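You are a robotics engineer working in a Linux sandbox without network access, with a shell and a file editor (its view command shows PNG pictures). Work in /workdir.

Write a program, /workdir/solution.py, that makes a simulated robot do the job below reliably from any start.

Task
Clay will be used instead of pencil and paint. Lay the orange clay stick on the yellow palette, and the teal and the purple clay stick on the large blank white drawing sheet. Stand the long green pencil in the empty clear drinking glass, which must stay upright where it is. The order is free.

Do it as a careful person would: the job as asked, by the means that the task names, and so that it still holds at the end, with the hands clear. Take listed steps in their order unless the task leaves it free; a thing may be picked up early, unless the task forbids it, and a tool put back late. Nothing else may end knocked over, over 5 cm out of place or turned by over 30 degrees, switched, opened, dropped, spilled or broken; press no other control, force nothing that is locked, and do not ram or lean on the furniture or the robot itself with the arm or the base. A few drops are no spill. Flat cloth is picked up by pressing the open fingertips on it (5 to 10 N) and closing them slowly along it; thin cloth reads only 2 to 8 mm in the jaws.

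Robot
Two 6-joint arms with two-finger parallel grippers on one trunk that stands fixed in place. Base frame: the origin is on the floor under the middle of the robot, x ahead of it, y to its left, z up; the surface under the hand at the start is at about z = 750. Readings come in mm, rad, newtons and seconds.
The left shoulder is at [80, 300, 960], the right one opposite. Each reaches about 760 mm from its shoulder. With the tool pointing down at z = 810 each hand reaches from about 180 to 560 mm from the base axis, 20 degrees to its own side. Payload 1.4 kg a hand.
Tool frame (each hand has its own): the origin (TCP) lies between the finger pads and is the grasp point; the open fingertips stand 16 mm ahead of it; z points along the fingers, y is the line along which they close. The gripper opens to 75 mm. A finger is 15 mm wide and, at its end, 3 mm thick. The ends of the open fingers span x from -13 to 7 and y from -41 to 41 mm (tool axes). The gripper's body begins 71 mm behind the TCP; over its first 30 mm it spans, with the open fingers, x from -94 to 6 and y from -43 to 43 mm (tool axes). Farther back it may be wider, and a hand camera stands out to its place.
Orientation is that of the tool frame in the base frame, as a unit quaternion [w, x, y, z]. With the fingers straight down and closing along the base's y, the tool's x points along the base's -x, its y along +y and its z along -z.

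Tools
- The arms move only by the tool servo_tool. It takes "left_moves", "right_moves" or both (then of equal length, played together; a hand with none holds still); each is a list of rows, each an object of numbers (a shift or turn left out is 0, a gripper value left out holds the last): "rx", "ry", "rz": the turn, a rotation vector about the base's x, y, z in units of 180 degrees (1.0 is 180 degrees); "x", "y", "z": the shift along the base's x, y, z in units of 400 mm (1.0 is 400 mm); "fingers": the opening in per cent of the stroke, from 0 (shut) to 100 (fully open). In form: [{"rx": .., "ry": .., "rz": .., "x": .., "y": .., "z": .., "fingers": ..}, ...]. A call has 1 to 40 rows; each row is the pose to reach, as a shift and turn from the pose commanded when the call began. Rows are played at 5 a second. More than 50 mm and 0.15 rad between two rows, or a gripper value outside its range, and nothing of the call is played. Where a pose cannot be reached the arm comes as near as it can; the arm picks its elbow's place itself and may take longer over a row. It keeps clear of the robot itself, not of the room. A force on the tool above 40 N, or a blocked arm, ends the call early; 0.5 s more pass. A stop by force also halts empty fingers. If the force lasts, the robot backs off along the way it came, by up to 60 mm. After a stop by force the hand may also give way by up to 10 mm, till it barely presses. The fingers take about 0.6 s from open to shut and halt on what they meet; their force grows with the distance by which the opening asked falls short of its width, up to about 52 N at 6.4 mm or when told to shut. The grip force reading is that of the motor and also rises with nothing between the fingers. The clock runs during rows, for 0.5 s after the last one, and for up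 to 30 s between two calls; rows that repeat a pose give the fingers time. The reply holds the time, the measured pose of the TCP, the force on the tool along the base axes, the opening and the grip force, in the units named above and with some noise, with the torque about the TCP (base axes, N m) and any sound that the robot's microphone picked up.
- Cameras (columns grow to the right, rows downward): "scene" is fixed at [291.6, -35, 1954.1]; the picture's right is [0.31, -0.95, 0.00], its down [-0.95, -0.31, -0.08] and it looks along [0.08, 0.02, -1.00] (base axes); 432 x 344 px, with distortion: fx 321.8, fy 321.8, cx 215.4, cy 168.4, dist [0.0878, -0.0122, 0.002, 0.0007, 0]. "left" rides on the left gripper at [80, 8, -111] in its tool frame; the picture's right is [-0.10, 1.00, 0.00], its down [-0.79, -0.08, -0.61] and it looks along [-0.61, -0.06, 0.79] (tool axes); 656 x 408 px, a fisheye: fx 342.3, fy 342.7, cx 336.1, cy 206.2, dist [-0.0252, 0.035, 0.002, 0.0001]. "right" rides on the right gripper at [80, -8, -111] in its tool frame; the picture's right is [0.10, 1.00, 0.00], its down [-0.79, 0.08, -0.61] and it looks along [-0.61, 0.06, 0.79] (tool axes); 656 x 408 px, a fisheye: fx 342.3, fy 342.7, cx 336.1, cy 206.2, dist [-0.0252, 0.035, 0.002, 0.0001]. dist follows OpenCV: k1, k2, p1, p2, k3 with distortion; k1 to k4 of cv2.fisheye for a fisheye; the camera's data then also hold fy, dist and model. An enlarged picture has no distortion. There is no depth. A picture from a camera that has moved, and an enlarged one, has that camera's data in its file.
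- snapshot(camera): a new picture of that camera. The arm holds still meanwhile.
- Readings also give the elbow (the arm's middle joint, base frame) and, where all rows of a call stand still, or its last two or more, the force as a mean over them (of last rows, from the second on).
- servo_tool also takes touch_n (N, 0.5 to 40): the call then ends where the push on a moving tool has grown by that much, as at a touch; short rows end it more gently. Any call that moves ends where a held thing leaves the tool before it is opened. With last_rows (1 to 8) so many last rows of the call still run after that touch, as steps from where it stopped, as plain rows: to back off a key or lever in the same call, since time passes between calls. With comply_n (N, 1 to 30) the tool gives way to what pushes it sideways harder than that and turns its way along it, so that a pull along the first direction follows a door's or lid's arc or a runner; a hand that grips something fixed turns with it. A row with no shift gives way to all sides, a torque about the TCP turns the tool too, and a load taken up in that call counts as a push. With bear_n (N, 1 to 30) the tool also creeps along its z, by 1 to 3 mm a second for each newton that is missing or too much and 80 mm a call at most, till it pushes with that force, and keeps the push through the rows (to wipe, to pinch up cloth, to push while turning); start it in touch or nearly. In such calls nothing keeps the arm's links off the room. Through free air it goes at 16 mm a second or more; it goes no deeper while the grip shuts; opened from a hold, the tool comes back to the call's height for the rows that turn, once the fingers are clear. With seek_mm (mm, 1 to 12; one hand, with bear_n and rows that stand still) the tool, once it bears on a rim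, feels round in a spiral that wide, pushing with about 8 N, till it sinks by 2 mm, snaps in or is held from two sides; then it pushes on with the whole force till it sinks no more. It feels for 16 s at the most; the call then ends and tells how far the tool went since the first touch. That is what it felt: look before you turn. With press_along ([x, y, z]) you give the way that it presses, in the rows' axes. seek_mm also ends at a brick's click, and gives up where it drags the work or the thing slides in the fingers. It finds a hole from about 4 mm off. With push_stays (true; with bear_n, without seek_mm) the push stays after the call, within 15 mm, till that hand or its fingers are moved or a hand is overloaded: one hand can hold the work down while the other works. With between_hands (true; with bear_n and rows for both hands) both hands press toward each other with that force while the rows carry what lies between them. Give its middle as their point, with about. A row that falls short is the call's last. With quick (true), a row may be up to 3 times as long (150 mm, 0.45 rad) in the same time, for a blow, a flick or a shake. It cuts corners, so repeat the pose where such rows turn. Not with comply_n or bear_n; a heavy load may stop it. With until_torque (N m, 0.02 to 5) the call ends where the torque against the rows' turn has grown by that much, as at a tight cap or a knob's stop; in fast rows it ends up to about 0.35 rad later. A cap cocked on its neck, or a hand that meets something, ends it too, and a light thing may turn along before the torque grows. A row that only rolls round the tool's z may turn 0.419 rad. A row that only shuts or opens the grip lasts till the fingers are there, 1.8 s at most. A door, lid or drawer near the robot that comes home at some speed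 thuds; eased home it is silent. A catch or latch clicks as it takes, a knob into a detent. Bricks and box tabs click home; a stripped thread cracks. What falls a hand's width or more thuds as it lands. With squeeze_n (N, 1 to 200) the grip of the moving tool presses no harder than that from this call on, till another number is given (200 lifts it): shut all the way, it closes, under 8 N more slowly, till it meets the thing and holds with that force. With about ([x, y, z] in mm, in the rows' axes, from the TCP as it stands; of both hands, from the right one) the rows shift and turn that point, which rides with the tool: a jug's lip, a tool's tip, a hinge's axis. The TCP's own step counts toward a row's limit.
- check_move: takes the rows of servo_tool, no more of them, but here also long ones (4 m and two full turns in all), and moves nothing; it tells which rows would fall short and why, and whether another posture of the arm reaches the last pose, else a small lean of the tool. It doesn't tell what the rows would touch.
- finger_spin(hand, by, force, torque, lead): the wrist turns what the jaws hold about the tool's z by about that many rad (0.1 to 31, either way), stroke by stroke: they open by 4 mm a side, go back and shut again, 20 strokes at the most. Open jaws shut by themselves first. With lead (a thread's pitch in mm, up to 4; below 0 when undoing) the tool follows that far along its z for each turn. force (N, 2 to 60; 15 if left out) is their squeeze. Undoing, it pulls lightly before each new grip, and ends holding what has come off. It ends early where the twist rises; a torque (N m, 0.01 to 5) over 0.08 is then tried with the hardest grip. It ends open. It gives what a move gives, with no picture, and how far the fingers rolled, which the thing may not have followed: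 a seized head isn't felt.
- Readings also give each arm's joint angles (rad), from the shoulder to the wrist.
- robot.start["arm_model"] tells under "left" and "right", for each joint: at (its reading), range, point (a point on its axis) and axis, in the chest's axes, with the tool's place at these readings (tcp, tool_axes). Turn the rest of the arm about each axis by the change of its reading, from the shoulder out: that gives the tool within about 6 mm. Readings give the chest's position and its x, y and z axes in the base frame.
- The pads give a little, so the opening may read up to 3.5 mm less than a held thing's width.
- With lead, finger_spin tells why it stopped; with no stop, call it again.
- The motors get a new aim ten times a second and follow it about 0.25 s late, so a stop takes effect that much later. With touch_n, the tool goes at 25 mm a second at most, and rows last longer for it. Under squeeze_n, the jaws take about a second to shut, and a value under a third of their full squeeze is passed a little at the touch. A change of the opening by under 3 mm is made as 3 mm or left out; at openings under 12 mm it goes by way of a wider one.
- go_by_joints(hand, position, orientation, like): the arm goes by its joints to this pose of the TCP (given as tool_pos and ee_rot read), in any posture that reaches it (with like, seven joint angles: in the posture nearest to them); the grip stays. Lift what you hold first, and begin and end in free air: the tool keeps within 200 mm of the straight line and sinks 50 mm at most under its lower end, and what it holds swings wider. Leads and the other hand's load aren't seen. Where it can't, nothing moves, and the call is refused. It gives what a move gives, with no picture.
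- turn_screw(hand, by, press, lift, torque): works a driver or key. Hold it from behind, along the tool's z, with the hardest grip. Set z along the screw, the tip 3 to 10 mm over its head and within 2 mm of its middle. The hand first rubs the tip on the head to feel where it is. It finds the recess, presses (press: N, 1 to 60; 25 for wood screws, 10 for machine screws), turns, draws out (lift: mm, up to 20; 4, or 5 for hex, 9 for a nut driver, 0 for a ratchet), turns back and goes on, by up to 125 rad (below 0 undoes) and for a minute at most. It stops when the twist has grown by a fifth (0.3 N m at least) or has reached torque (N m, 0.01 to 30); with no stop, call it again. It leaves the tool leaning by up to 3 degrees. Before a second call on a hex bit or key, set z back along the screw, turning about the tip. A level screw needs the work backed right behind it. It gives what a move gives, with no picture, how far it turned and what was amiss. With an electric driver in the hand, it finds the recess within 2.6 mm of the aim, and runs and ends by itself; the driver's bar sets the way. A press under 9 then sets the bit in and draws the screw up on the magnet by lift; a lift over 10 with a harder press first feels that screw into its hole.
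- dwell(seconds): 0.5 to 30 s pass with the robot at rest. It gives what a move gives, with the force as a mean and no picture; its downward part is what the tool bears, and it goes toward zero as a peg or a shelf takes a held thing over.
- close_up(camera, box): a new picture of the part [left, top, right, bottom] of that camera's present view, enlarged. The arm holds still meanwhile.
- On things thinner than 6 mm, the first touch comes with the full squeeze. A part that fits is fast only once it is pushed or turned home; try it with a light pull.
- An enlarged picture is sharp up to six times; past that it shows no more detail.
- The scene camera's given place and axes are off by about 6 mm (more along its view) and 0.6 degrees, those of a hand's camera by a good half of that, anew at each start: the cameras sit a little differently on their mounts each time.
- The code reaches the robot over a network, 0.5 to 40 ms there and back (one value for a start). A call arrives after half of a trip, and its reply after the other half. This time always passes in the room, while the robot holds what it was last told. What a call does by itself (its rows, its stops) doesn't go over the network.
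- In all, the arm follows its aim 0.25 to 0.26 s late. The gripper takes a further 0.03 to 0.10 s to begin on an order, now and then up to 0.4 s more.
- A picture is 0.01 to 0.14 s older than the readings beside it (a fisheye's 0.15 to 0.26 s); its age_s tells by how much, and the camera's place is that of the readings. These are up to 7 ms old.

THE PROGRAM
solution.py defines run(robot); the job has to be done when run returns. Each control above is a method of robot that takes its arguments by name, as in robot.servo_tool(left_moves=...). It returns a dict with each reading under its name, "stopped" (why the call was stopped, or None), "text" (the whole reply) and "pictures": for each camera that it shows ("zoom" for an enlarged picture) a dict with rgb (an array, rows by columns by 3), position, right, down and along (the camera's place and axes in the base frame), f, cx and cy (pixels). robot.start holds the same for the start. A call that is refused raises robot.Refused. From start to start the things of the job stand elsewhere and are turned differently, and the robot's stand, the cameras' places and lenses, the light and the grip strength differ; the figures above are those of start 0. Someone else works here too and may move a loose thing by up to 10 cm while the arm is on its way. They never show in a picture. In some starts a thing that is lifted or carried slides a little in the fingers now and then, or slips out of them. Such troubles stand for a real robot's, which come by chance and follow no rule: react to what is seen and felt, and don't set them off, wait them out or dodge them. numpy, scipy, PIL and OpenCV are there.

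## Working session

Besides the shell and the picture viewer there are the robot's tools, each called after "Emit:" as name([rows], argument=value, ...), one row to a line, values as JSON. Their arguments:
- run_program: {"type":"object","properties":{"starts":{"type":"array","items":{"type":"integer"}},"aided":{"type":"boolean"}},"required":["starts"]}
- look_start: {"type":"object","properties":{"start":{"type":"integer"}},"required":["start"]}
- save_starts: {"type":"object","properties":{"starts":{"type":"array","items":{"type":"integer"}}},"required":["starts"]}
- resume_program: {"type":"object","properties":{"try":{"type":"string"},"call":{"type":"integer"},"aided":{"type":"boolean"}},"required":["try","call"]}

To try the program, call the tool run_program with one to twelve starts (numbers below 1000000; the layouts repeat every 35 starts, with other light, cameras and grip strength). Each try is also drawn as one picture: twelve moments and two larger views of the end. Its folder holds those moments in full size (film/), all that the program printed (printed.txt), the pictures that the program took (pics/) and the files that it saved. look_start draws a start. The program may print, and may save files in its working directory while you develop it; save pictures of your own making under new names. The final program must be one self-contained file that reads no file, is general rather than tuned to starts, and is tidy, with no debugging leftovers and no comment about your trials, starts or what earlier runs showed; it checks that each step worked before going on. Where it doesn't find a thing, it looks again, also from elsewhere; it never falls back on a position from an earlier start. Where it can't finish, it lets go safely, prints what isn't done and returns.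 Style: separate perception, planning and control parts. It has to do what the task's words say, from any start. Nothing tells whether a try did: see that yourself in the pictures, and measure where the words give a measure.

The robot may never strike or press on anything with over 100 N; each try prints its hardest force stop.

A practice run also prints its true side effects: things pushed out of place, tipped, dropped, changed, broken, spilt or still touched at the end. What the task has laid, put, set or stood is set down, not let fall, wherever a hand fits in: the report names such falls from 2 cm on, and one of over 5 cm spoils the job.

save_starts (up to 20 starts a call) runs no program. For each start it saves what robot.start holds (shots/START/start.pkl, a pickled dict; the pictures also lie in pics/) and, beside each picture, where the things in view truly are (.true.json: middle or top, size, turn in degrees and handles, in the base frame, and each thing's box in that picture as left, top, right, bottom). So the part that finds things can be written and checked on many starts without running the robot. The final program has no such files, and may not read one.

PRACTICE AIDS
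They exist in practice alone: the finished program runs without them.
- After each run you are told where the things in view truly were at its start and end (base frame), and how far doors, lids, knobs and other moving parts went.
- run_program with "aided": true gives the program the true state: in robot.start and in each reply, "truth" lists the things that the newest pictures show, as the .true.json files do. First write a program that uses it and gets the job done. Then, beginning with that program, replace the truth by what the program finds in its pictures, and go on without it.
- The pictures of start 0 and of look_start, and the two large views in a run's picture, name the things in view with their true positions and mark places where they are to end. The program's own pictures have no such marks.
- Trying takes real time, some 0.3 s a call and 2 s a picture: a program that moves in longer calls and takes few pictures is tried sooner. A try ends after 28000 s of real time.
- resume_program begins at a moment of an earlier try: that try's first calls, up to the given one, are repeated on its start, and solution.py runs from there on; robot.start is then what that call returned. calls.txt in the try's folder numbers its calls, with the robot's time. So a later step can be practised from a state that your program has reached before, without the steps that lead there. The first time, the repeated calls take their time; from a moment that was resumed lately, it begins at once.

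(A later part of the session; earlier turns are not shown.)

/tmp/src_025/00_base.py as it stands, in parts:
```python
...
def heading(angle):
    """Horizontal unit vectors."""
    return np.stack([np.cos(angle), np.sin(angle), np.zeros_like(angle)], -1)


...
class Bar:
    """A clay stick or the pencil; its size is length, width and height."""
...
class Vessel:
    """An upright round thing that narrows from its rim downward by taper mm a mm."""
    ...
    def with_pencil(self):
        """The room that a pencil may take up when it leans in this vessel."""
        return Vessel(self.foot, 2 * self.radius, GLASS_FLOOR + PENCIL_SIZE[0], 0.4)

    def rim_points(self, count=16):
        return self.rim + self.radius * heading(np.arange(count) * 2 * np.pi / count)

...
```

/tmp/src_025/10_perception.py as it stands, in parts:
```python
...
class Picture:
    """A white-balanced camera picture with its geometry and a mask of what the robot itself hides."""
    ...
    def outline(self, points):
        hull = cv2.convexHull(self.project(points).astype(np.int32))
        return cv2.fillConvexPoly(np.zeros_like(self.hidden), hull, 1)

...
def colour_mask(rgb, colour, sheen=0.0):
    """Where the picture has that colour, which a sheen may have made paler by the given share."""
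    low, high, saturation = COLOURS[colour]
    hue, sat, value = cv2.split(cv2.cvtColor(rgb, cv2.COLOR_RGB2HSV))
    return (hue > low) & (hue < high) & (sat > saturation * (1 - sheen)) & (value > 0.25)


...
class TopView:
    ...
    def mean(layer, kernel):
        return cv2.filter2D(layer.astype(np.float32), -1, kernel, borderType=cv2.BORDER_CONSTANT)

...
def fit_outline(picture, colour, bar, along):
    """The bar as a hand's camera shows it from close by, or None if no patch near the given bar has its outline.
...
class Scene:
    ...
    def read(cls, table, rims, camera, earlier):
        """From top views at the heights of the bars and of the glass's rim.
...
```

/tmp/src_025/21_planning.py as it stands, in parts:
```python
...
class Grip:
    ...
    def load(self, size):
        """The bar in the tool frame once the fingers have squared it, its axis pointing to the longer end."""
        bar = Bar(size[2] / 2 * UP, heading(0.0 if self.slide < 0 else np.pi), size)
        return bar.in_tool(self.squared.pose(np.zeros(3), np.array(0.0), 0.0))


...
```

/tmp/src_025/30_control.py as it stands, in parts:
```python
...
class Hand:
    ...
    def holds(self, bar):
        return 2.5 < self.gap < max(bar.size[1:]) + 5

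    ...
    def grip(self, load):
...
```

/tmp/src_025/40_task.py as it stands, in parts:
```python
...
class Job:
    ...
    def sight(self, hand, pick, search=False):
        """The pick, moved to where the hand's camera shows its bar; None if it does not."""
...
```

View /workdir/viz/a.png

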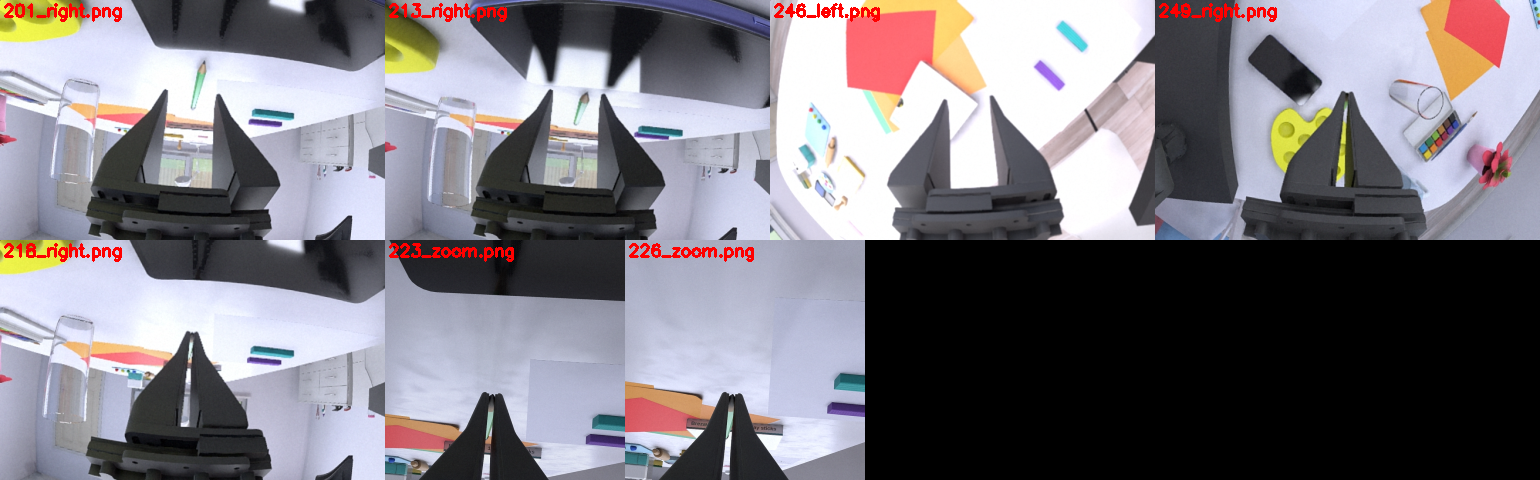

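```bash
cd /workdir
cat > dev/t_slide.py <<'E'
"""pencil grips: camera's surface vs felt surface, what it means along the pencil, and how early the glass floor was met"""
import re,glob,numpy as np
rows=[]
for d in sorted(glob.glob('runs/0*')):
    if d[5:8]<'014': continue
    try: T=open(d+'/trace.txt').read().split('\n')
    except Exception: continue
    for i,l in enumerate(T):
        if not re.match(r'\s*\d+ +grip\(',l): continue
        s=next(x for x in T[i::-1] if 'sight(' in x)
        if 'green' not in s: continue
        f=re.findall(r'p(-?\d+) r(-?\d+) y\S+ m\d+ surf([\d.]+)',s)
        h=None
        for k in range(i+1,len(T)):
            if 'grip(' in T[k]: break
            if 'open(50.0)' in T[k] and re.search(r' = -?[\d.]+$',T[k-1]): h=float(T[k-1].split('=')[-1]); break
        rows.append((int(f[0][0]),d[6:].replace('_start',':'),round(float(f[1][2])-float(f[0][2]),1) if len(f)>1 else None,h,float(re.search(r'gap ([\d.]+)',l)[1]) if 'gap' in l else None))
for lo,hi in ((-30,25),(25,50)):
    R=[r for r in rows if lo<r[0]<hi]; a=np.array([(r[2],r[3]) for r in R if r[2] is not None and r[3] is not None])
    print('pitch',lo,hi,len(R),'cam-felt',np.percentile(a[:,0],[0,10,50,90,100]),'h',np.percentile(a[:,1],[0,10,50,90,100]),'corr',np.corrcoef(a.T)[0,1].round(2),'slope',np.polyfit(*a.T,1).round(2))
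print(sorted((r[2],r[3]) for r in R if r[2] is not None and r[3] is not None)); print('gaps',sorted(r[4] for r in rows if r[4] is not None)[:8])
E
python dev/t_slide.py
python - <<'E'
import sys,json,cv2,numpy as np; sys.path.insert(0,'dev'); import lib
S=lib.load()
def pic(f):
    d=json.load(open(f+'.json')); d['rgb']=cv2.imread(f+'.png')[...,::-1]; return S.Picture(d)
p=pic('runs/025_start249685/pics/249_right'); g=S.Vessel(np.array([527,-213,750.]),31,132,.04)
reg=p.outline(np.vstack([g.with_pencil.rim_points(),g.rim_points()-132*S.UP]))>0
m=S.colour_mask(cv2.blur(p.rgb,(3,3)),'upright green')&reg; print('green px',m.sum(),'at',np.argwhere(m).mean(0)[::-1].round())
for f in ('201_right','213_right'):
    p=pic('runs/025_start249685/pics/'+f); print(f,'camera z',p.position[2].round(1))
    for z in (748,751,754,757):
        b=S.fit_outline(p,'green',S.Bar(np.array([405,-106,z+.0]),S.heading(np.radians(44)),S.PENCIL_SIZE),-61.5); print('  prior z',z,b and b.centre.round(1))
E
sed -n '/^def coloured_corners/,/^def fit_outline/p' src/10_perception.py; sed -n 1,13p src/10_perception.py
```

```text
pitch -30 25 21 cam-felt [-1.  -0.6  0.   0.6  0.7] h [-14.7  -13.37  -0.85  12.7   19.2 ] corr -0.09 slope [-2.04 -1.17]
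pitch 25 50 21 cam-felt [-2.9  -2.04 -0.1   1.47  3.2 ] h [-14.   -12.    -9.5   -4.84  -4.  ] corr 0.27 slope [ 0.51 -8.89]
[(-2.9, -12.0), (-2.4, -5.4), (-1.2, -12.0), (-0.9, -10.9), (-0.8, -8.3), (-0.6, -10.1), (-0.5, -4.0), (0.3, -8.9), (0.4, -10.5), (0.5, -14.0), (0.7, -10.7), (0.7, -7.7), (1.8, -4.6), (3.2, -6.2)]
gaps [5.9, 5.9, 5.9, 6.0, 6.0, 6.1, 6.1, 6.1]
green px 114 at [477. 229.]
201_right camera z 819.9
  prior z 748 [ 405.  -121.6  745.7]
  prior z 751 [ 401.8 -125.   748. ]
  prior z 754 [ 398.3 -128.6  750.2]
  prior z 757 [ 396.  -130.9  752.2]
213_right camera z 786.8
  prior z 748 [ 416.  -113.1  741.4]
  prior z 751 [ 413.1 -116.1  742.6]
  prior z 754 [ 409.9 -119.4  744.4]
  prior z 757 None
def coloured_corners(bar):
    """Points on the edges of the bar's coloured part; the pencil is round, the sticks' edges are blunt."""
    angles = (np.arange(8) + 0.5) * np.pi / 4
    section = np.clip(heading(angles)[:, :2] * (1.05 if bar.size == PENCIL_SIZE else 2.2), -1, 1) * bar.size[1:] / 2
    across = unit(np.cross(UP, bar.axis))
    rings = bar.at(np.linspace(-0.5, 0.5, 5) * coloured_length(bar.size))
    return (rings[:, None] + section @ [across, np.cross(bar.axis, across)]).reshape(-1, 3)


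def patch_extent(picture, colour, expected):
    """Directions, how far the coloured patch near the expected outline reaches in them, and where it is cut off."""
    near = cv2.dilate(expected, disc(30)) > picture.hidden
    mask = colour_mask(cv2.blur(picture.rgb, (3, 3)), colour, sheen=0.55 if colour == "green" else 0.3) & near
    labels, count = ndimage.label(cv2.morphologyEx(mask.astype(np.uint8), cv2.MORPH_OPEN, disc(1)))
    votes = np.bincount(labels.ravel(), cv2.blur(expected.astype(np.float32), (31, 31)).ravel() + 0.01)
    pixels = np.argwhere(labels == 1 + votes[1:].argmax())[:, ::-1] if count else []
    if len(pixels) < 0.2 * (expected > picture.hidden).sum() + 30:
        return None
    corners = cv2.approxPolyDP(cv2.convexHull(pixels.astype(np.int32)), 1.0, True)[:, 0]
    sides = np.roll(corners, -1, 0) - corners
    long = norm(sides) > 25
    all_round = heading(np.arange(24) * np.pi / 12)[:, :2]
    directions = np.vstack([all_round, unit(sides[long] @ [[0, -1], [1, 0]])])
    touched = np.vstack([pixels[(pixels @ all_round.T).argmax(0)], (corners + sides // 2)[long]])
    room = cv2.distanceTransform(np.pad(near, 1).astype(np.uint8), cv2.DIST_L2, 3)[1:-1, 1:-1]
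    return directions, (pixels @ directions.T).max(0) + 0.5, room[touched[:, 1], touched[:, 0]] < 4


def fit_outline(picture, colour, bar, along):


# ---------------------------------------------------------------- perception

# Lowest and highest hue in degrees, and lowest saturation, once the table is made white.
COLOURS = {"orange": (10, 42, 0.5), "teal": (160, 200, 0.38), "purple": (248, 295, 0.3),
           "green": (105, 160, 0.3), "upright green": (78, 160, 0.22), "yellow": (48, 75, 0.35)}
SHEET_SLOPE = 0.002
CLEAR_EDGES = 0.27
WORKSPACE = np.array([[100.0, -600.0, TABLE_Z], [860.0, 760.0, TABLE_Z]])
BAR_LEVEL, RIM_LEVEL = TABLE_Z + STICK_SIZE[2] / 2, TABLE_Z + GLASS_HEIGHT
```

```bash
cd /workdir && wc -l src/*.py && cat src/30_control.py
```

```text
  210 src/00_base.py
  590 src/10_perception.py
  123 src/20_arm.py
  377 src/21_planning.py
  169 src/30_control.py
  385 src/40_task.py
 1854 total


# ---------------------------------------------------------------- control

FREE_STEP, CARRY_STEP, FINE_STEP, TURN_STEP = 32.0, 20.0, 8.0, 0.1
FEEL_STEP, LIGHT_TOUCH, FIRM_TOUCH = 3.0, 2.0, 4.5
STICK_SQUEEZE, PENCIL_SQUEEZE = 5.0, 20.0
RELEASE = 15.0
MOST_OVERDRIVE = 30.0


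class Link:
    """The connection to the robot, with its newest readings."""

    def __init__(self, robot):
        self.robot, self.readings = robot, robot.start

    def wait(self, seconds):
        self.readings = self.robot.dwell(seconds=seconds)

    def servo(self, **arguments):
        try:
            self.readings = self.robot.servo_tool(**arguments)
        except self.robot.Refused as refusal:
            raise Trouble(f"a move was refused: {refusal}") from refusal
        if self.readings["stopped"]:
            raise Trouble(f"a move was stopped: {self.readings['stopped']}")


def resampled(path, step):
    """The path in even steps that are short enough for rows, beginning with its first pose."""
    effort = np.maximum(norm(np.diff(path.p, axis=0)) / step, norm(path[1:].turn_from(path[:-1])) / TURN_STEP)
    along = np.r_[0, np.cumsum(effort + 1e-4)]
    marks = np.linspace(0, along[-1], int(np.ceil(along[-1])) + 1)
    return Pose(np.stack([np.interp(marks, along, values) for values in path.p.T], -1),
                Slerp(along, Rotation.from_matrix(path.R))(marks).as_matrix())


class Hand:
    """Moves one hand. The soft arm lags behind its commands, so every move is reckoned from the measured pose.

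    The overdrive is how far the command has gone on downward while the hand stood; freed, the hand would sink by that.
    """

    def __init__(self, link, name):
        self.link, self.name, self.arm = link, name, Arm(link.robot.start, name)
        self.load = None
        self.overdrive = 0.0

    @property
    def pose(self):
        w, x, y, z = self.link.readings[f"{self.name}_ee_rot"]
        return Pose(np.array(self.link.readings[f"{self.name}_tool_pos"], float),
                    Rotation.from_quat([x, y, z, w]).as_matrix())

    @property
    def gap(self):
        return self.link.readings[f"{self.name}_finger_gap"]

    @property
    def squeezes(self):
        return self.link.readings[f"{self.name}_gripper_force"] > 1.0

    @property
    def upward_force(self):
        return self.link.readings[f"{self.name}_wrist_force"][2]

    @property
    def outline(self):
        return self.arm.hand_balls(self.gap, self.load)

    def balls(self, in_tool):
        return self.arm.balls(self.arm.posture(self.pose), in_tool)

    def holds(self, bar):
        return 2.5 < self.gap < max(bar.size[1:]) + 5

    def _play(self, rows, **options):
        self.link.servo(**{f"{self.name}_moves": rows}, **options)
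        if self.load and not self.holds(self.load):
            raise Trouble("the load has left the fingers")

    def follow(self, path, step=None):
        poses = resampled(Pose.joined(self.pose, path), step or (CARRY_STEP if self.load else FREE_STEP))
        for first in range(0, len(poses.p) - 1, 40):
            part = poses[first + 1:first + 41]
            values = np.hstack([(part.p - poses.p[first]) / 400, part.turn_from(poses[first]) / np.pi])
            self._play([dict(zip(("x", "y", "z", "rx", "ry", "rz"), row)) for row in values.tolist()])
        risen = self.pose.p[2] - poses.p[0, 2]
        self.overdrive = max(max(self.overdrive - 2 * abs(risen), 0.0) + self.pose.p[2] - poses.p[-1, 2], 0.0)

    def shift(self, shift):
        self.follow(self.pose.shifted(shift), FINE_STEP)

    def ease_off(self):
        self.shift(self.overdrive * UP)

    def travel(self, legs):
        for leg in legs:
            if norm(np.ptp(leg.p, axis=0)) > 3 or norm(leg[-1].turn_from(leg[0])) > 0.03:
                self.follow(leg)
        if legs and not self.is_at(legs[-1][-1], 35):
            raise Trouble("the hand did not arrive")

    def is_at(self, goal, tolerance):
        lever = max(norm(self.load.points()).max(), 80.0) if self.load else 80.0
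        return norm(goal.p - self.pose.p) < tolerance and norm(goal.turn_from(self.pose)) < tolerance / lever

    def settle(self, goal, tolerance, limit=12.0):
        """Go straight to a pose nearby, and correct what friction leaves; a miss by over the limit is trouble."""
        for _ in range(4):
            if self.is_at(goal, tolerance) or (self.overdrive > MOST_OVERDRIVE and goal.p[2] < self.pose.p[2]):
                break
            self.follow(goal, FINE_STEP)
        if not self.is_at(goal, limit):
            self.ease_off()
            raise Trouble("the hand does not get to its place")

    def touch_down(self, goal, press, deepest):
        """Sink onto whatever lies at about the goal, till the command is so many mm ahead of the hand.

        Friction also halts the hand, and shows as a force; so a halt counts later if it is early or the force is low.
        Returns how far above the goal the hand was stopped; it goes no farther below it than the given depth.
        """
        self.settle(goal.shifted(10 * UP), 3.5, limit=18.0)
        pressed = 0.0
        for _ in range(30):
            before, force = self.pose.p, self.upward_force
            height = before[2] - goal.p[2]
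            early = np.clip(height - 1, 0, 7)
            enough = min(press, early) if force > 5.5 else press + early if force > 2.5 else 18.0
            if pressed >= enough or height < -deepest:
                break
            self.shift(-FEEL_STEP * UP + (0.0 if pressed else 0.5) * (goal.p - before) * LEVEL)
            sunk = max(before[2] - self.pose.p[2], 0)
            pressed = pressed + FEEL_STEP - sunk if sunk < FEEL_STEP / 2 and self.upward_force > 0.3 else 0.0
        self.ease_off()
        return height

    def lift(self):
        self.settle(self.pose.shifted(CARRY_HEIGHT * UP), 7)

    def rise_to(self, z):
        """Creep up till the hand is no lower than that."""
        for _ in range(4):
            if self.pose.p[2] < z:
                self.shift(2.0 * UP)

    def set_opening(self, opening):
        self.load = None
        self._play([{"fingers": 100 * min(opening / FULL_OPENING, 1.0)}])

    def release(self):
        """Open a little. Fingers that catch in a hollow on the way close halfway again, so as not to lift it."""
        before = self.gap
        self.set_opening(before + RELEASE)
        if self.gap < min(before + RELEASE, FULL_OPENING) - 3:
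            self.set_opening((before + self.gap) / 2)

    def grip(self, load):
        squeeze = PENCIL_SQUEEZE if load.size == PENCIL_SIZE else STICK_SQUEEZE
        for _ in range(4):
            before = self.gap
            self._play([{"fingers": 0.0}], squeeze_n=squeeze)
            if before - self.gap < 1.0:
                break
        if not self.holds(load):
            raise Trouble("the fingers did not get hold of it")
        self.load = load
```

```bash
cd /workdir && cat src/40_task.py
```

```text
# ---------------------------------------------------------------- the job

NAMES = {"orange": "orange clay stick", "teal": "teal clay stick", "purple": "purple clay stick", "green": "pencil"}
MOST_ROUNDS, MOST_SEARCHES, MOST_DELIVERIES = 24, 2, 3
# How far below its expected height a hand feels for a surface.
DEEPEST_ON_TABLE, DEEPEST_OVER_HOLLOWS, DEEPEST_IN_GLASS = 25.0, 3.0, 18.0


class Job:
    """Looks, picks the next thing, brings it to its goal, and looks again, till all is seen to be done."""

    def __init__(self, robot):
        self.link = Link(robot)
        self.hands = {name: Hand(self.link, name) for name in HANDS}
        self.eyes = Eyes(robot, list(self.hands.values()))
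        self.scene = Scene()
        self.table = None
        self.pick = None
        self.sightings = {}
        self.to_redo = set()
        self.attempts, self.searches = Counter(), Counter()
        self.deliveries = 0

    def planner(self, hand):
        other, = (other for other in self.hands.values() if other is not hand)
        return Planner(hand.arm, other.balls(HAND_HULL), self.eyes.overview.position, self.scene)

    def travel(self, hand, *goals):
        """Go to the first of the poses to which a clear way leads, and tell which one that is."""
        for index, goal in enumerate(goals):
            legs = self.planner(hand).route(hand.pose, goal, hand.outline, 4.0 if hand.load else 0.0)
            if legs:
                hand.travel(legs)
                return index
        raise Trouble("there is no clear way")

    # Looking

    def stand_clear(self, points):
        """Park the arms where they hide few of the points."""
        for hand in self.hands.values():
            hand.travel(self.planner(hand).way_to_park(hand.pose, points, hand.outline))

    def survey(self):
        """Look at the places of the things, and at the whole table if that does not show them all."""
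        table, rims = TopView.whole(BAR_LEVEL), TopView.whole(RIM_LEVEL)
        everywhere = self.eyes.workspace()
        known = everywhere[self.scene.covers(everywhere)]
        for wanted in (known, everywhere) if len(known) > 3 else (everywhere,):
            for _ in range(3):
                wanted = wanted[~table.sees(wanted)]
                if len(wanted) < 3:
                    break
                self.stand_clear(wanted)
                for picture in self.eyes.close_ups(wanted):
                    table.add(picture)
                    rims.add(picture)
                if table.sees(wanted).sum() < 3:
                    break
            scene = Scene.read(table, rims, self.eyes.overview.position, self.scene)
            if scene.complete or self.holder():
                break
        if self.scene.glass and not scene.glass:
            self.scene = replace(self.scene, glass=self.look_at_glass())
        self.scene, self.table = scene.filled_in(self.scene, self.sightings), table
        if not scene.has("sheet") and not self.holder():
            self.search_for_sheet()

    def overlook(self, point, earlier):
        """A picture of that point by a hand's camera, fitted to the survey; its pose joins the earlier ones."""
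        goals = [(self.planner(hand).lookout(point, earlier), hand) for hand in self.hands.values()]
        for goal, hand in sorted((pair for pair in goals if pair[0]), key=lambda pair: pair[0].cost):
            legs = self.planner(hand).route(hand.pose, goal.pose, hand.outline)
            if legs:
                hand.travel(legs)
                earlier.append(goal.pose)
                picture = self.eyes.from_hand(hand)
                picture.position += offset_between(TopView.whole(BAR_LEVEL, picture), self.table, point)
                self.stand_clear(self.scene.landmarks())
                return picture
        return None

    def search_for_sheet(self):
        """In bright light only the hands' cameras tell the sheet from the table. Each look asks for less."""
        expected, earlier, finds = self.scene.likely_sheet(self.table), [], []
        for least_score in (0.19, 0.15, 0.11) + (() if self.scene.has("sheet") else (0.0,)):
            picture = self.overlook(expected, earlier)
            if not picture:
                return
            finds.append(find_sheet(TopView.whole(BAR_LEVEL, picture), self.table, expected, play=3))
            score, sheet = max(finds, key=lambda find: find[0])
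            if score > least_score:
                self.scene = self.scene.with_areas(sheet=sheet)
                return

    def search_for(self, name):
        """Look over the table with the hands' cameras, first where the scene camera shows nothing."""
        x, y = combinations([200.0, 380.0, 560.0], np.linspace(-400, 560, 5))
        points = np.stack([x, y, np.full_like(x, TABLE_Z)], -1)
        hidden = self.table.points(~self.table.seen)[::200]
        for point in sorted(points, key=lambda point: -(norm(hidden - point) < 150).sum()):
            picture = self.overlook(point, [])
            if not picture:
                continue
            if name == "green" and self.scene.is_done(name) and shows_pencil_in(picture, self.scene.glass):
                self.to_redo.discard(name)
                return
            glimpse = Scene.glimpse(picture, point)
            if glimpse.has(name):
                self.scene = self.scene.filled_in(glimpse, {})
                self.sightings.update({colour: bar for colour, bar in glimpse.bars.items() if colour == name})
                return
        raise Trouble(f"the {NAMES.get(name, name)} is not to be seen")

    def sight(self, hand, pick, search=False):
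        """The pick, moved to where the hand's camera shows its bar; None if it does not."""
        picture, size = self.eyes.from_hand(hand), pick.bar.size
        bar = replace(pick.bar, centre=pick.bar.centre * LEVEL + (pick.surface + size[2] / 2) * UP)
        if search:
            found = find_bar(TopView.around(bar.centre, 150, 0.8, picture), pick.colour, 0.2) or bar
            bar = replace(found.facing(bar.axis), size=size)
        bar = fit_outline(picture, pick.colour, bar, pick.grip.slide)
        return bar and replace(pick, bar=bar, surface=bar.centre[2] - size[2] / 2)

    def look_at_glass(self):
        """The glass near its known place: as before if the arms hide it, and None if it no longer stands there."""
        glass = self.scene.glass
        view = TopView.around(glass.rim, 150, 1.0, self.eyes.close_up(glass.rim, 4))
        return find_glass(view) or (None if view.sees(glass.rim_points()).mean() > 0.9 else glass)

    def check_glass(self):
        """Make sure that the glass is still where the plans have it."""
        glass = self.scene.glass
        found = glass and self.look_at_glass()
        if glass and (not found or norm(found.foot - glass.foot) > 12):
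            self.scene = replace(self.scene, glass=found or glass)
            raise Trouble("the glass is not where it was")

    def recalibrate(self, shift):
        self.eyes.shift = self.eyes.shift + shift * LEVEL
        self.scene = self.scene.shifted(shift * LEVEL)

    # Picking

    def undone(self):
        return [colour for colour in GOALS if colour in self.to_redo or not self.scene.is_done(colour)]

    def holder(self):
        return next((hand for hand in self.hands.values() if hand.load), None)

    def handicap(self, pick):
        """The pencil comes last, as it makes the glass a bigger obstacle; what has failed often is put off too."""
        tries = [sum(count for kind, count in self.attempts.items() if kind[:n] == pick.kind[:n]) for n in (1, 2, 3)]
        return 35.0 * (pick.colour == "green") + np.maximum(np.array(tries) - [2, 2, 1], 0) @ [2.0, 2.0, 3.0]

    def choose(self):
        best = None
        for colour, hand in product(self.undone(), self.hands.values()):
            if self.scene.has(colour, GOALS[colour]):
                best = self.planner(hand).best_pick(colour, self.handicap, best.cost if best else np.inf) or best
        return best

    def approach(self, hand, pick):
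        """Hover over the bar and see it from there. A great difference may be a move or an error of either camera."""
        hand.set_opening(pick.opening + 20)
        for attempt in range(4):
            self.travel(hand, hover(pick.pose, HIGH_HOVER))
            seen = self.sight(hand, pick, search=True)
            self.sightings.pop(pick.colour, None)
            if not seen:
                break
            shift = (seen.pose.p - pick.pose.p) * LEVEL
            tolerance = np.clip(pick.clearance - 12, 10, 20 if self.eyes.shift.any() else 30)
            if norm(shift) < tolerance and seen.bar.axis @ pick.bar.axis > np.cos(0.2):
                self.check_glass()
                return seen
            if attempt == 0 or norm(shift) > 30:
                self.sightings[pick.colour], before = seen.bar, self.scene
                self.survey()
                if norm(shift) > 65 or not self.scene.agrees_with(before):
                    break
            self.recalibrate(0.65 * shift)
            pick = replace(pick, bar=seen.bar.shifted(-0.35 * shift))
        raise Trouble(f"things round the {NAMES[pick.colour]} are not where they were")

    def straddle(self, hand, pick, surface):
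        """Bring the open fingers down on both sides of the bar; the result has the height at which they touched.

        The camera tells distances less well than directions; so fingers that get down to the surface have a say too.
        """
        deepest = DEEPEST_ON_TABLE if surface == TABLE_Z else DEEPEST_OVER_HOLLOWS
        hand.set_opening(pick.opening)
        for _ in range(4):
            hand.settle(hover(pick.pose, LOW_HOVER), 4)
            aimed, pick = pick, self.sight(hand, pick)
            if not pick or norm(pick.pose.p - aimed.pose.p) > 28:
                raise Trouble(f"the {NAMES[aimed.colour]} has moved")
            felt = replace(pick, surface=pick.surface + hand.touch_down(pick.pose, FIRM_TOUCH, deepest))
            pick = self.sight(hand, felt) or felt
            if not pick.is_met_at(hand.pose) and felt.surface < surface + 5:
                pick = pick.brought_onto((pick.surface + felt.surface) / 2, hand.pose.to_base(HAND_CAMERA))
            if pick.is_met_at(hand.pose):
                return replace(pick.taken_at(hand.pose), surface=felt.surface)
        raise Trouble(f"the fingers do not get round the {NAMES[pick.colour]}")

    def fetch(self, planned):
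        hand = self.hands[planned.hand]
        self.attempts[planned.kind] += 1
        self.pick = pick = self.straddle(hand, self.approach(hand, planned), planned.surface)
        surveyed = self.scene.bars[pick.colour].facing(pick.bar.axis)
        self.recalibrate(pick.bar.at(pick.grip.slide) - surveyed.at(pick.grip.slide))
        if pick.grip.roll:
            rise = (pick.opening - pick.bar.size[1]) / 2 * abs(pick.grip.roll)
            hand.shift(-(rise + (4.0 if pick.colour == "green" else 0.0)) * UP)
        elif pick.colour != "green":
            hand.rise_to(pick.pose.p[2] + 1)
        hand.grip(pick.grip.load(pick.bar.size))
        hand.lift()

    # Putting down

    def set_down(self, hand, pose):
        hand.touch_down(pose, LIGHT_TOUCH, DEEPEST_OVER_HOLLOWS)
        hand.release()
        hand.lift()

    def lay_stick(self, hand):
        goal = GOALS[self.pick.colour]
        spot = self.planner(hand).spot(self.pick, self.scene.areas[goal])
        if not spot:
            raise Trouble(f"no spot on the {goal} is within reach")
        self.travel(hand, spot.pose.shifted((CARRY_HEIGHT - 8) * UP))
        stick = hand.load.in_base(spot.pose)
        view = TopView.around(stick.centre, 70, 1.0, self.eyes.from_hand(hand))
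        if not is_free(view, stick, self.pick.colour):
            raise Trouble(f"the spot on the {goal} has changed")
        self.check_glass()
        self.set_down(hand, spot.pose)

    def measure_pencil(self, hand):
        """Correct the held pencil's direction and the glass's place by one picture that shows both."""
        glass, pencil = self.scene.glass, hand.load.in_base(hand.pose)
        picture = self.eyes.close_up(glass.rim, 5)
        view = TopView.around(glass.rim, 110, 0.8, picture)
        found = find_glass(view, 0.45)
        if norm(found.foot - glass.foot) > 10 if found else view.sees(glass.rim_points()).mean() > 0.5:
            self.check_glass()
            raise Trouble("the glass's rim is not where it was")
        end = find_pencil_end(picture, pencil)
        if end is None:
            raise Trouble("the pencil's low end is not to be seen")
        held_at = pencil.at(-abs(self.pick.grip.slide))
        axis = unit(end - held_at)
        hand.load = Bar(held_at + axis * abs(self.pick.grip.slide), axis, pencil.size).in_tool(hand.pose)
        self.scene = replace(self.scene, glass=found or glass)

    def aim_pencil(self, hand):
        """Bring the pencil's low end over the middle of the glass; the result is the way into it."""
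        ways = [way for _, way in self.planner(hand).insertions(hand.load)[:60:15]]
        ways = ways[self.deliveries - 1:] + ways[:self.deliveries - 1]
        self.check_glass()
        way = ways[self.travel(hand, *(way.pose(hand.load, self.scene.glass, 0.0).shifted(ARRIVAL) for way in ways))]
        for _ in range(5):
            hand.settle(way.pose(hand.load, self.scene.glass, 0.0), 4)
            self.measure_pencil(hand)
            if norm((hand.load.in_base(hand.pose).at(PENCIL_SIZE[0] / 2) - self.scene.glass.rim) * LEVEL) < 8.5:
                return way
        raise Trouble("the pencil does not come to rest over the glass")

    def stand_pencil(self, hand):
        way = self.aim_pencil(hand)
        *steps, seated = (way.pose(hand.load, self.scene.glass, share) for share in (0.0, 0.35, 0.7, 1.0))
        room, = self.planner(hand).clearance_at(Pose.joined(seated), hand.arm.hand_balls(PENCIL_RELEASE))
        try:
            for step in steps:
                hand.settle(step, 5)
            if hand.touch_down(seated, LIGHT_TOUCH, min(room - 5, DEEPEST_IN_GLASS)) > 25:
                raise Trouble("the pencil does not reach the bottom of the glass")
        except Trouble:
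            self.drop_lost_load(hand)
            hand.follow(Pose.joined(steps[0], *(step for step in steps if step.p[2] > hand.pose.p[2]))[::-1], FINE_STEP)
            raise
        raised, drawn_back = withdrawal(hand.pose)
        hand.set_opening(PENCIL_RELEASE)
        self.scene = replace(self.scene, pencil_stands=True)
        hand.settle(raised, 7)
        hand.follow(drawn_back, FINE_STEP)
        if not shows_pencil_in(self.eyes.from_hand(hand), self.scene.glass):
            self.to_redo.add("green")
            raise Trouble("the pencil is not to be seen in the glass")

    # The whole

    def raise_hands(self):
        """Straight up, over all that may stand on the table."""
        for hand in self.hands.values():
            hand.follow(hand.pose.shifted(max(PARK_HEIGHT - hand.pose.p[2], 0) * UP))

    def drop_lost_load(self, hand):
        """What has slipped is to be put down anew. A lost pencil may be in the glass till it is seen to lie."""
        if hand.load and not hand.holds(hand.load):
            hand.load = None
            self.to_redo.add(self.pick.colour)
            if self.pick.colour == "green":
                self.scene = replace(self.scene, pencil_stands=True)

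    def recover(self):
        """After trouble, find out what the fingers still hold, and bring the hands off the table."""
        if self.holder():
            self.link.wait(1.5)
        for hand in self.hands.values():
            self.drop_lost_load(hand)
            if hand.pose.p[2] < TABLE_Z + CARRY_HEIGHT:
                if hand.squeezes and not hand.load:
                    hand.release()
                hand.lift()

    def put_back(self, hand):
        """Lay what is held where it was taken, best with the fingers square to the table; or else on a bare spot."""
        squared = replace(self.pick, grip=replace(self.pick.grip, roll=0.0))
        spot = self.planner(hand).spot(self.pick, area_of(self.table, bare_table(self.table), TABLE_Z))
        poses = [place.pose for place in (squared, self.pick, spot) if place]
        self.set_down(hand, poses[self.travel(hand, *(pose.shifted(CARRY_HEIGHT * UP) for pose in poses))])

    def advance(self):
        """Bring one thing to its goal; False if there is no way to begin."""
        if not self.holder():
            for name in ("glass", "palette", *self.undone()):
                if not self.scene.has(name) and self.searches[name] < MOST_SEARCHES:
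                    self.searches[name] += 1
                    self.search_for(name)
                    return True
            pick = self.choose()
            if not pick:
                return False
            self.deliveries = 0
            self.fetch(pick)
        self.deliveries += 1
        if self.deliveries > MOST_DELIVERIES or self.planner(self.holder()).finish_cost(self.pick) == np.inf:
            self.attempts[self.pick.kind] += 1
            self.deliveries = 0
            self.put_back(self.holder())
        else:
            (self.stand_pencil if self.pick.colour == "green" else self.lay_stick)(self.holder())
        self.to_redo.discard(self.pick.colour)
        return True

    def work(self):
        """Whatever goes wrong in one round, the next begins with a fresh look."""
        idle = 0
        for _ in range(MOST_ROUNDS):
            try:
                if self.table is None:
                    self.raise_hands()
                self.recover()
                self.survey()
                if not self.holder() and not self.undone():
                    return
                idle = 0 if self.advance() else idle + 1
                if idle > 1:
                    return
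            except Exception as trouble:
                print(f"Looking again: {trouble}.")

    def wind_up(self):
        """Put back what is still held, take the hands away, and tell what is not done."""
        for _ in range(3):
            try:
                self.recover()
                if self.holder():
                    self.put_back(self.holder())
                self.stand_clear(self.scene.landmarks())
                break
            except Exception as trouble:
                print(f"Could not clear away: {trouble}.")
        for colour in self.undone():
            print(f"Not done: the {NAMES[colour]} has not been seen at the {GOALS[colour]}.")


def run(robot):
    job = Job(robot)
    job.work()
    job.wind_up()
```

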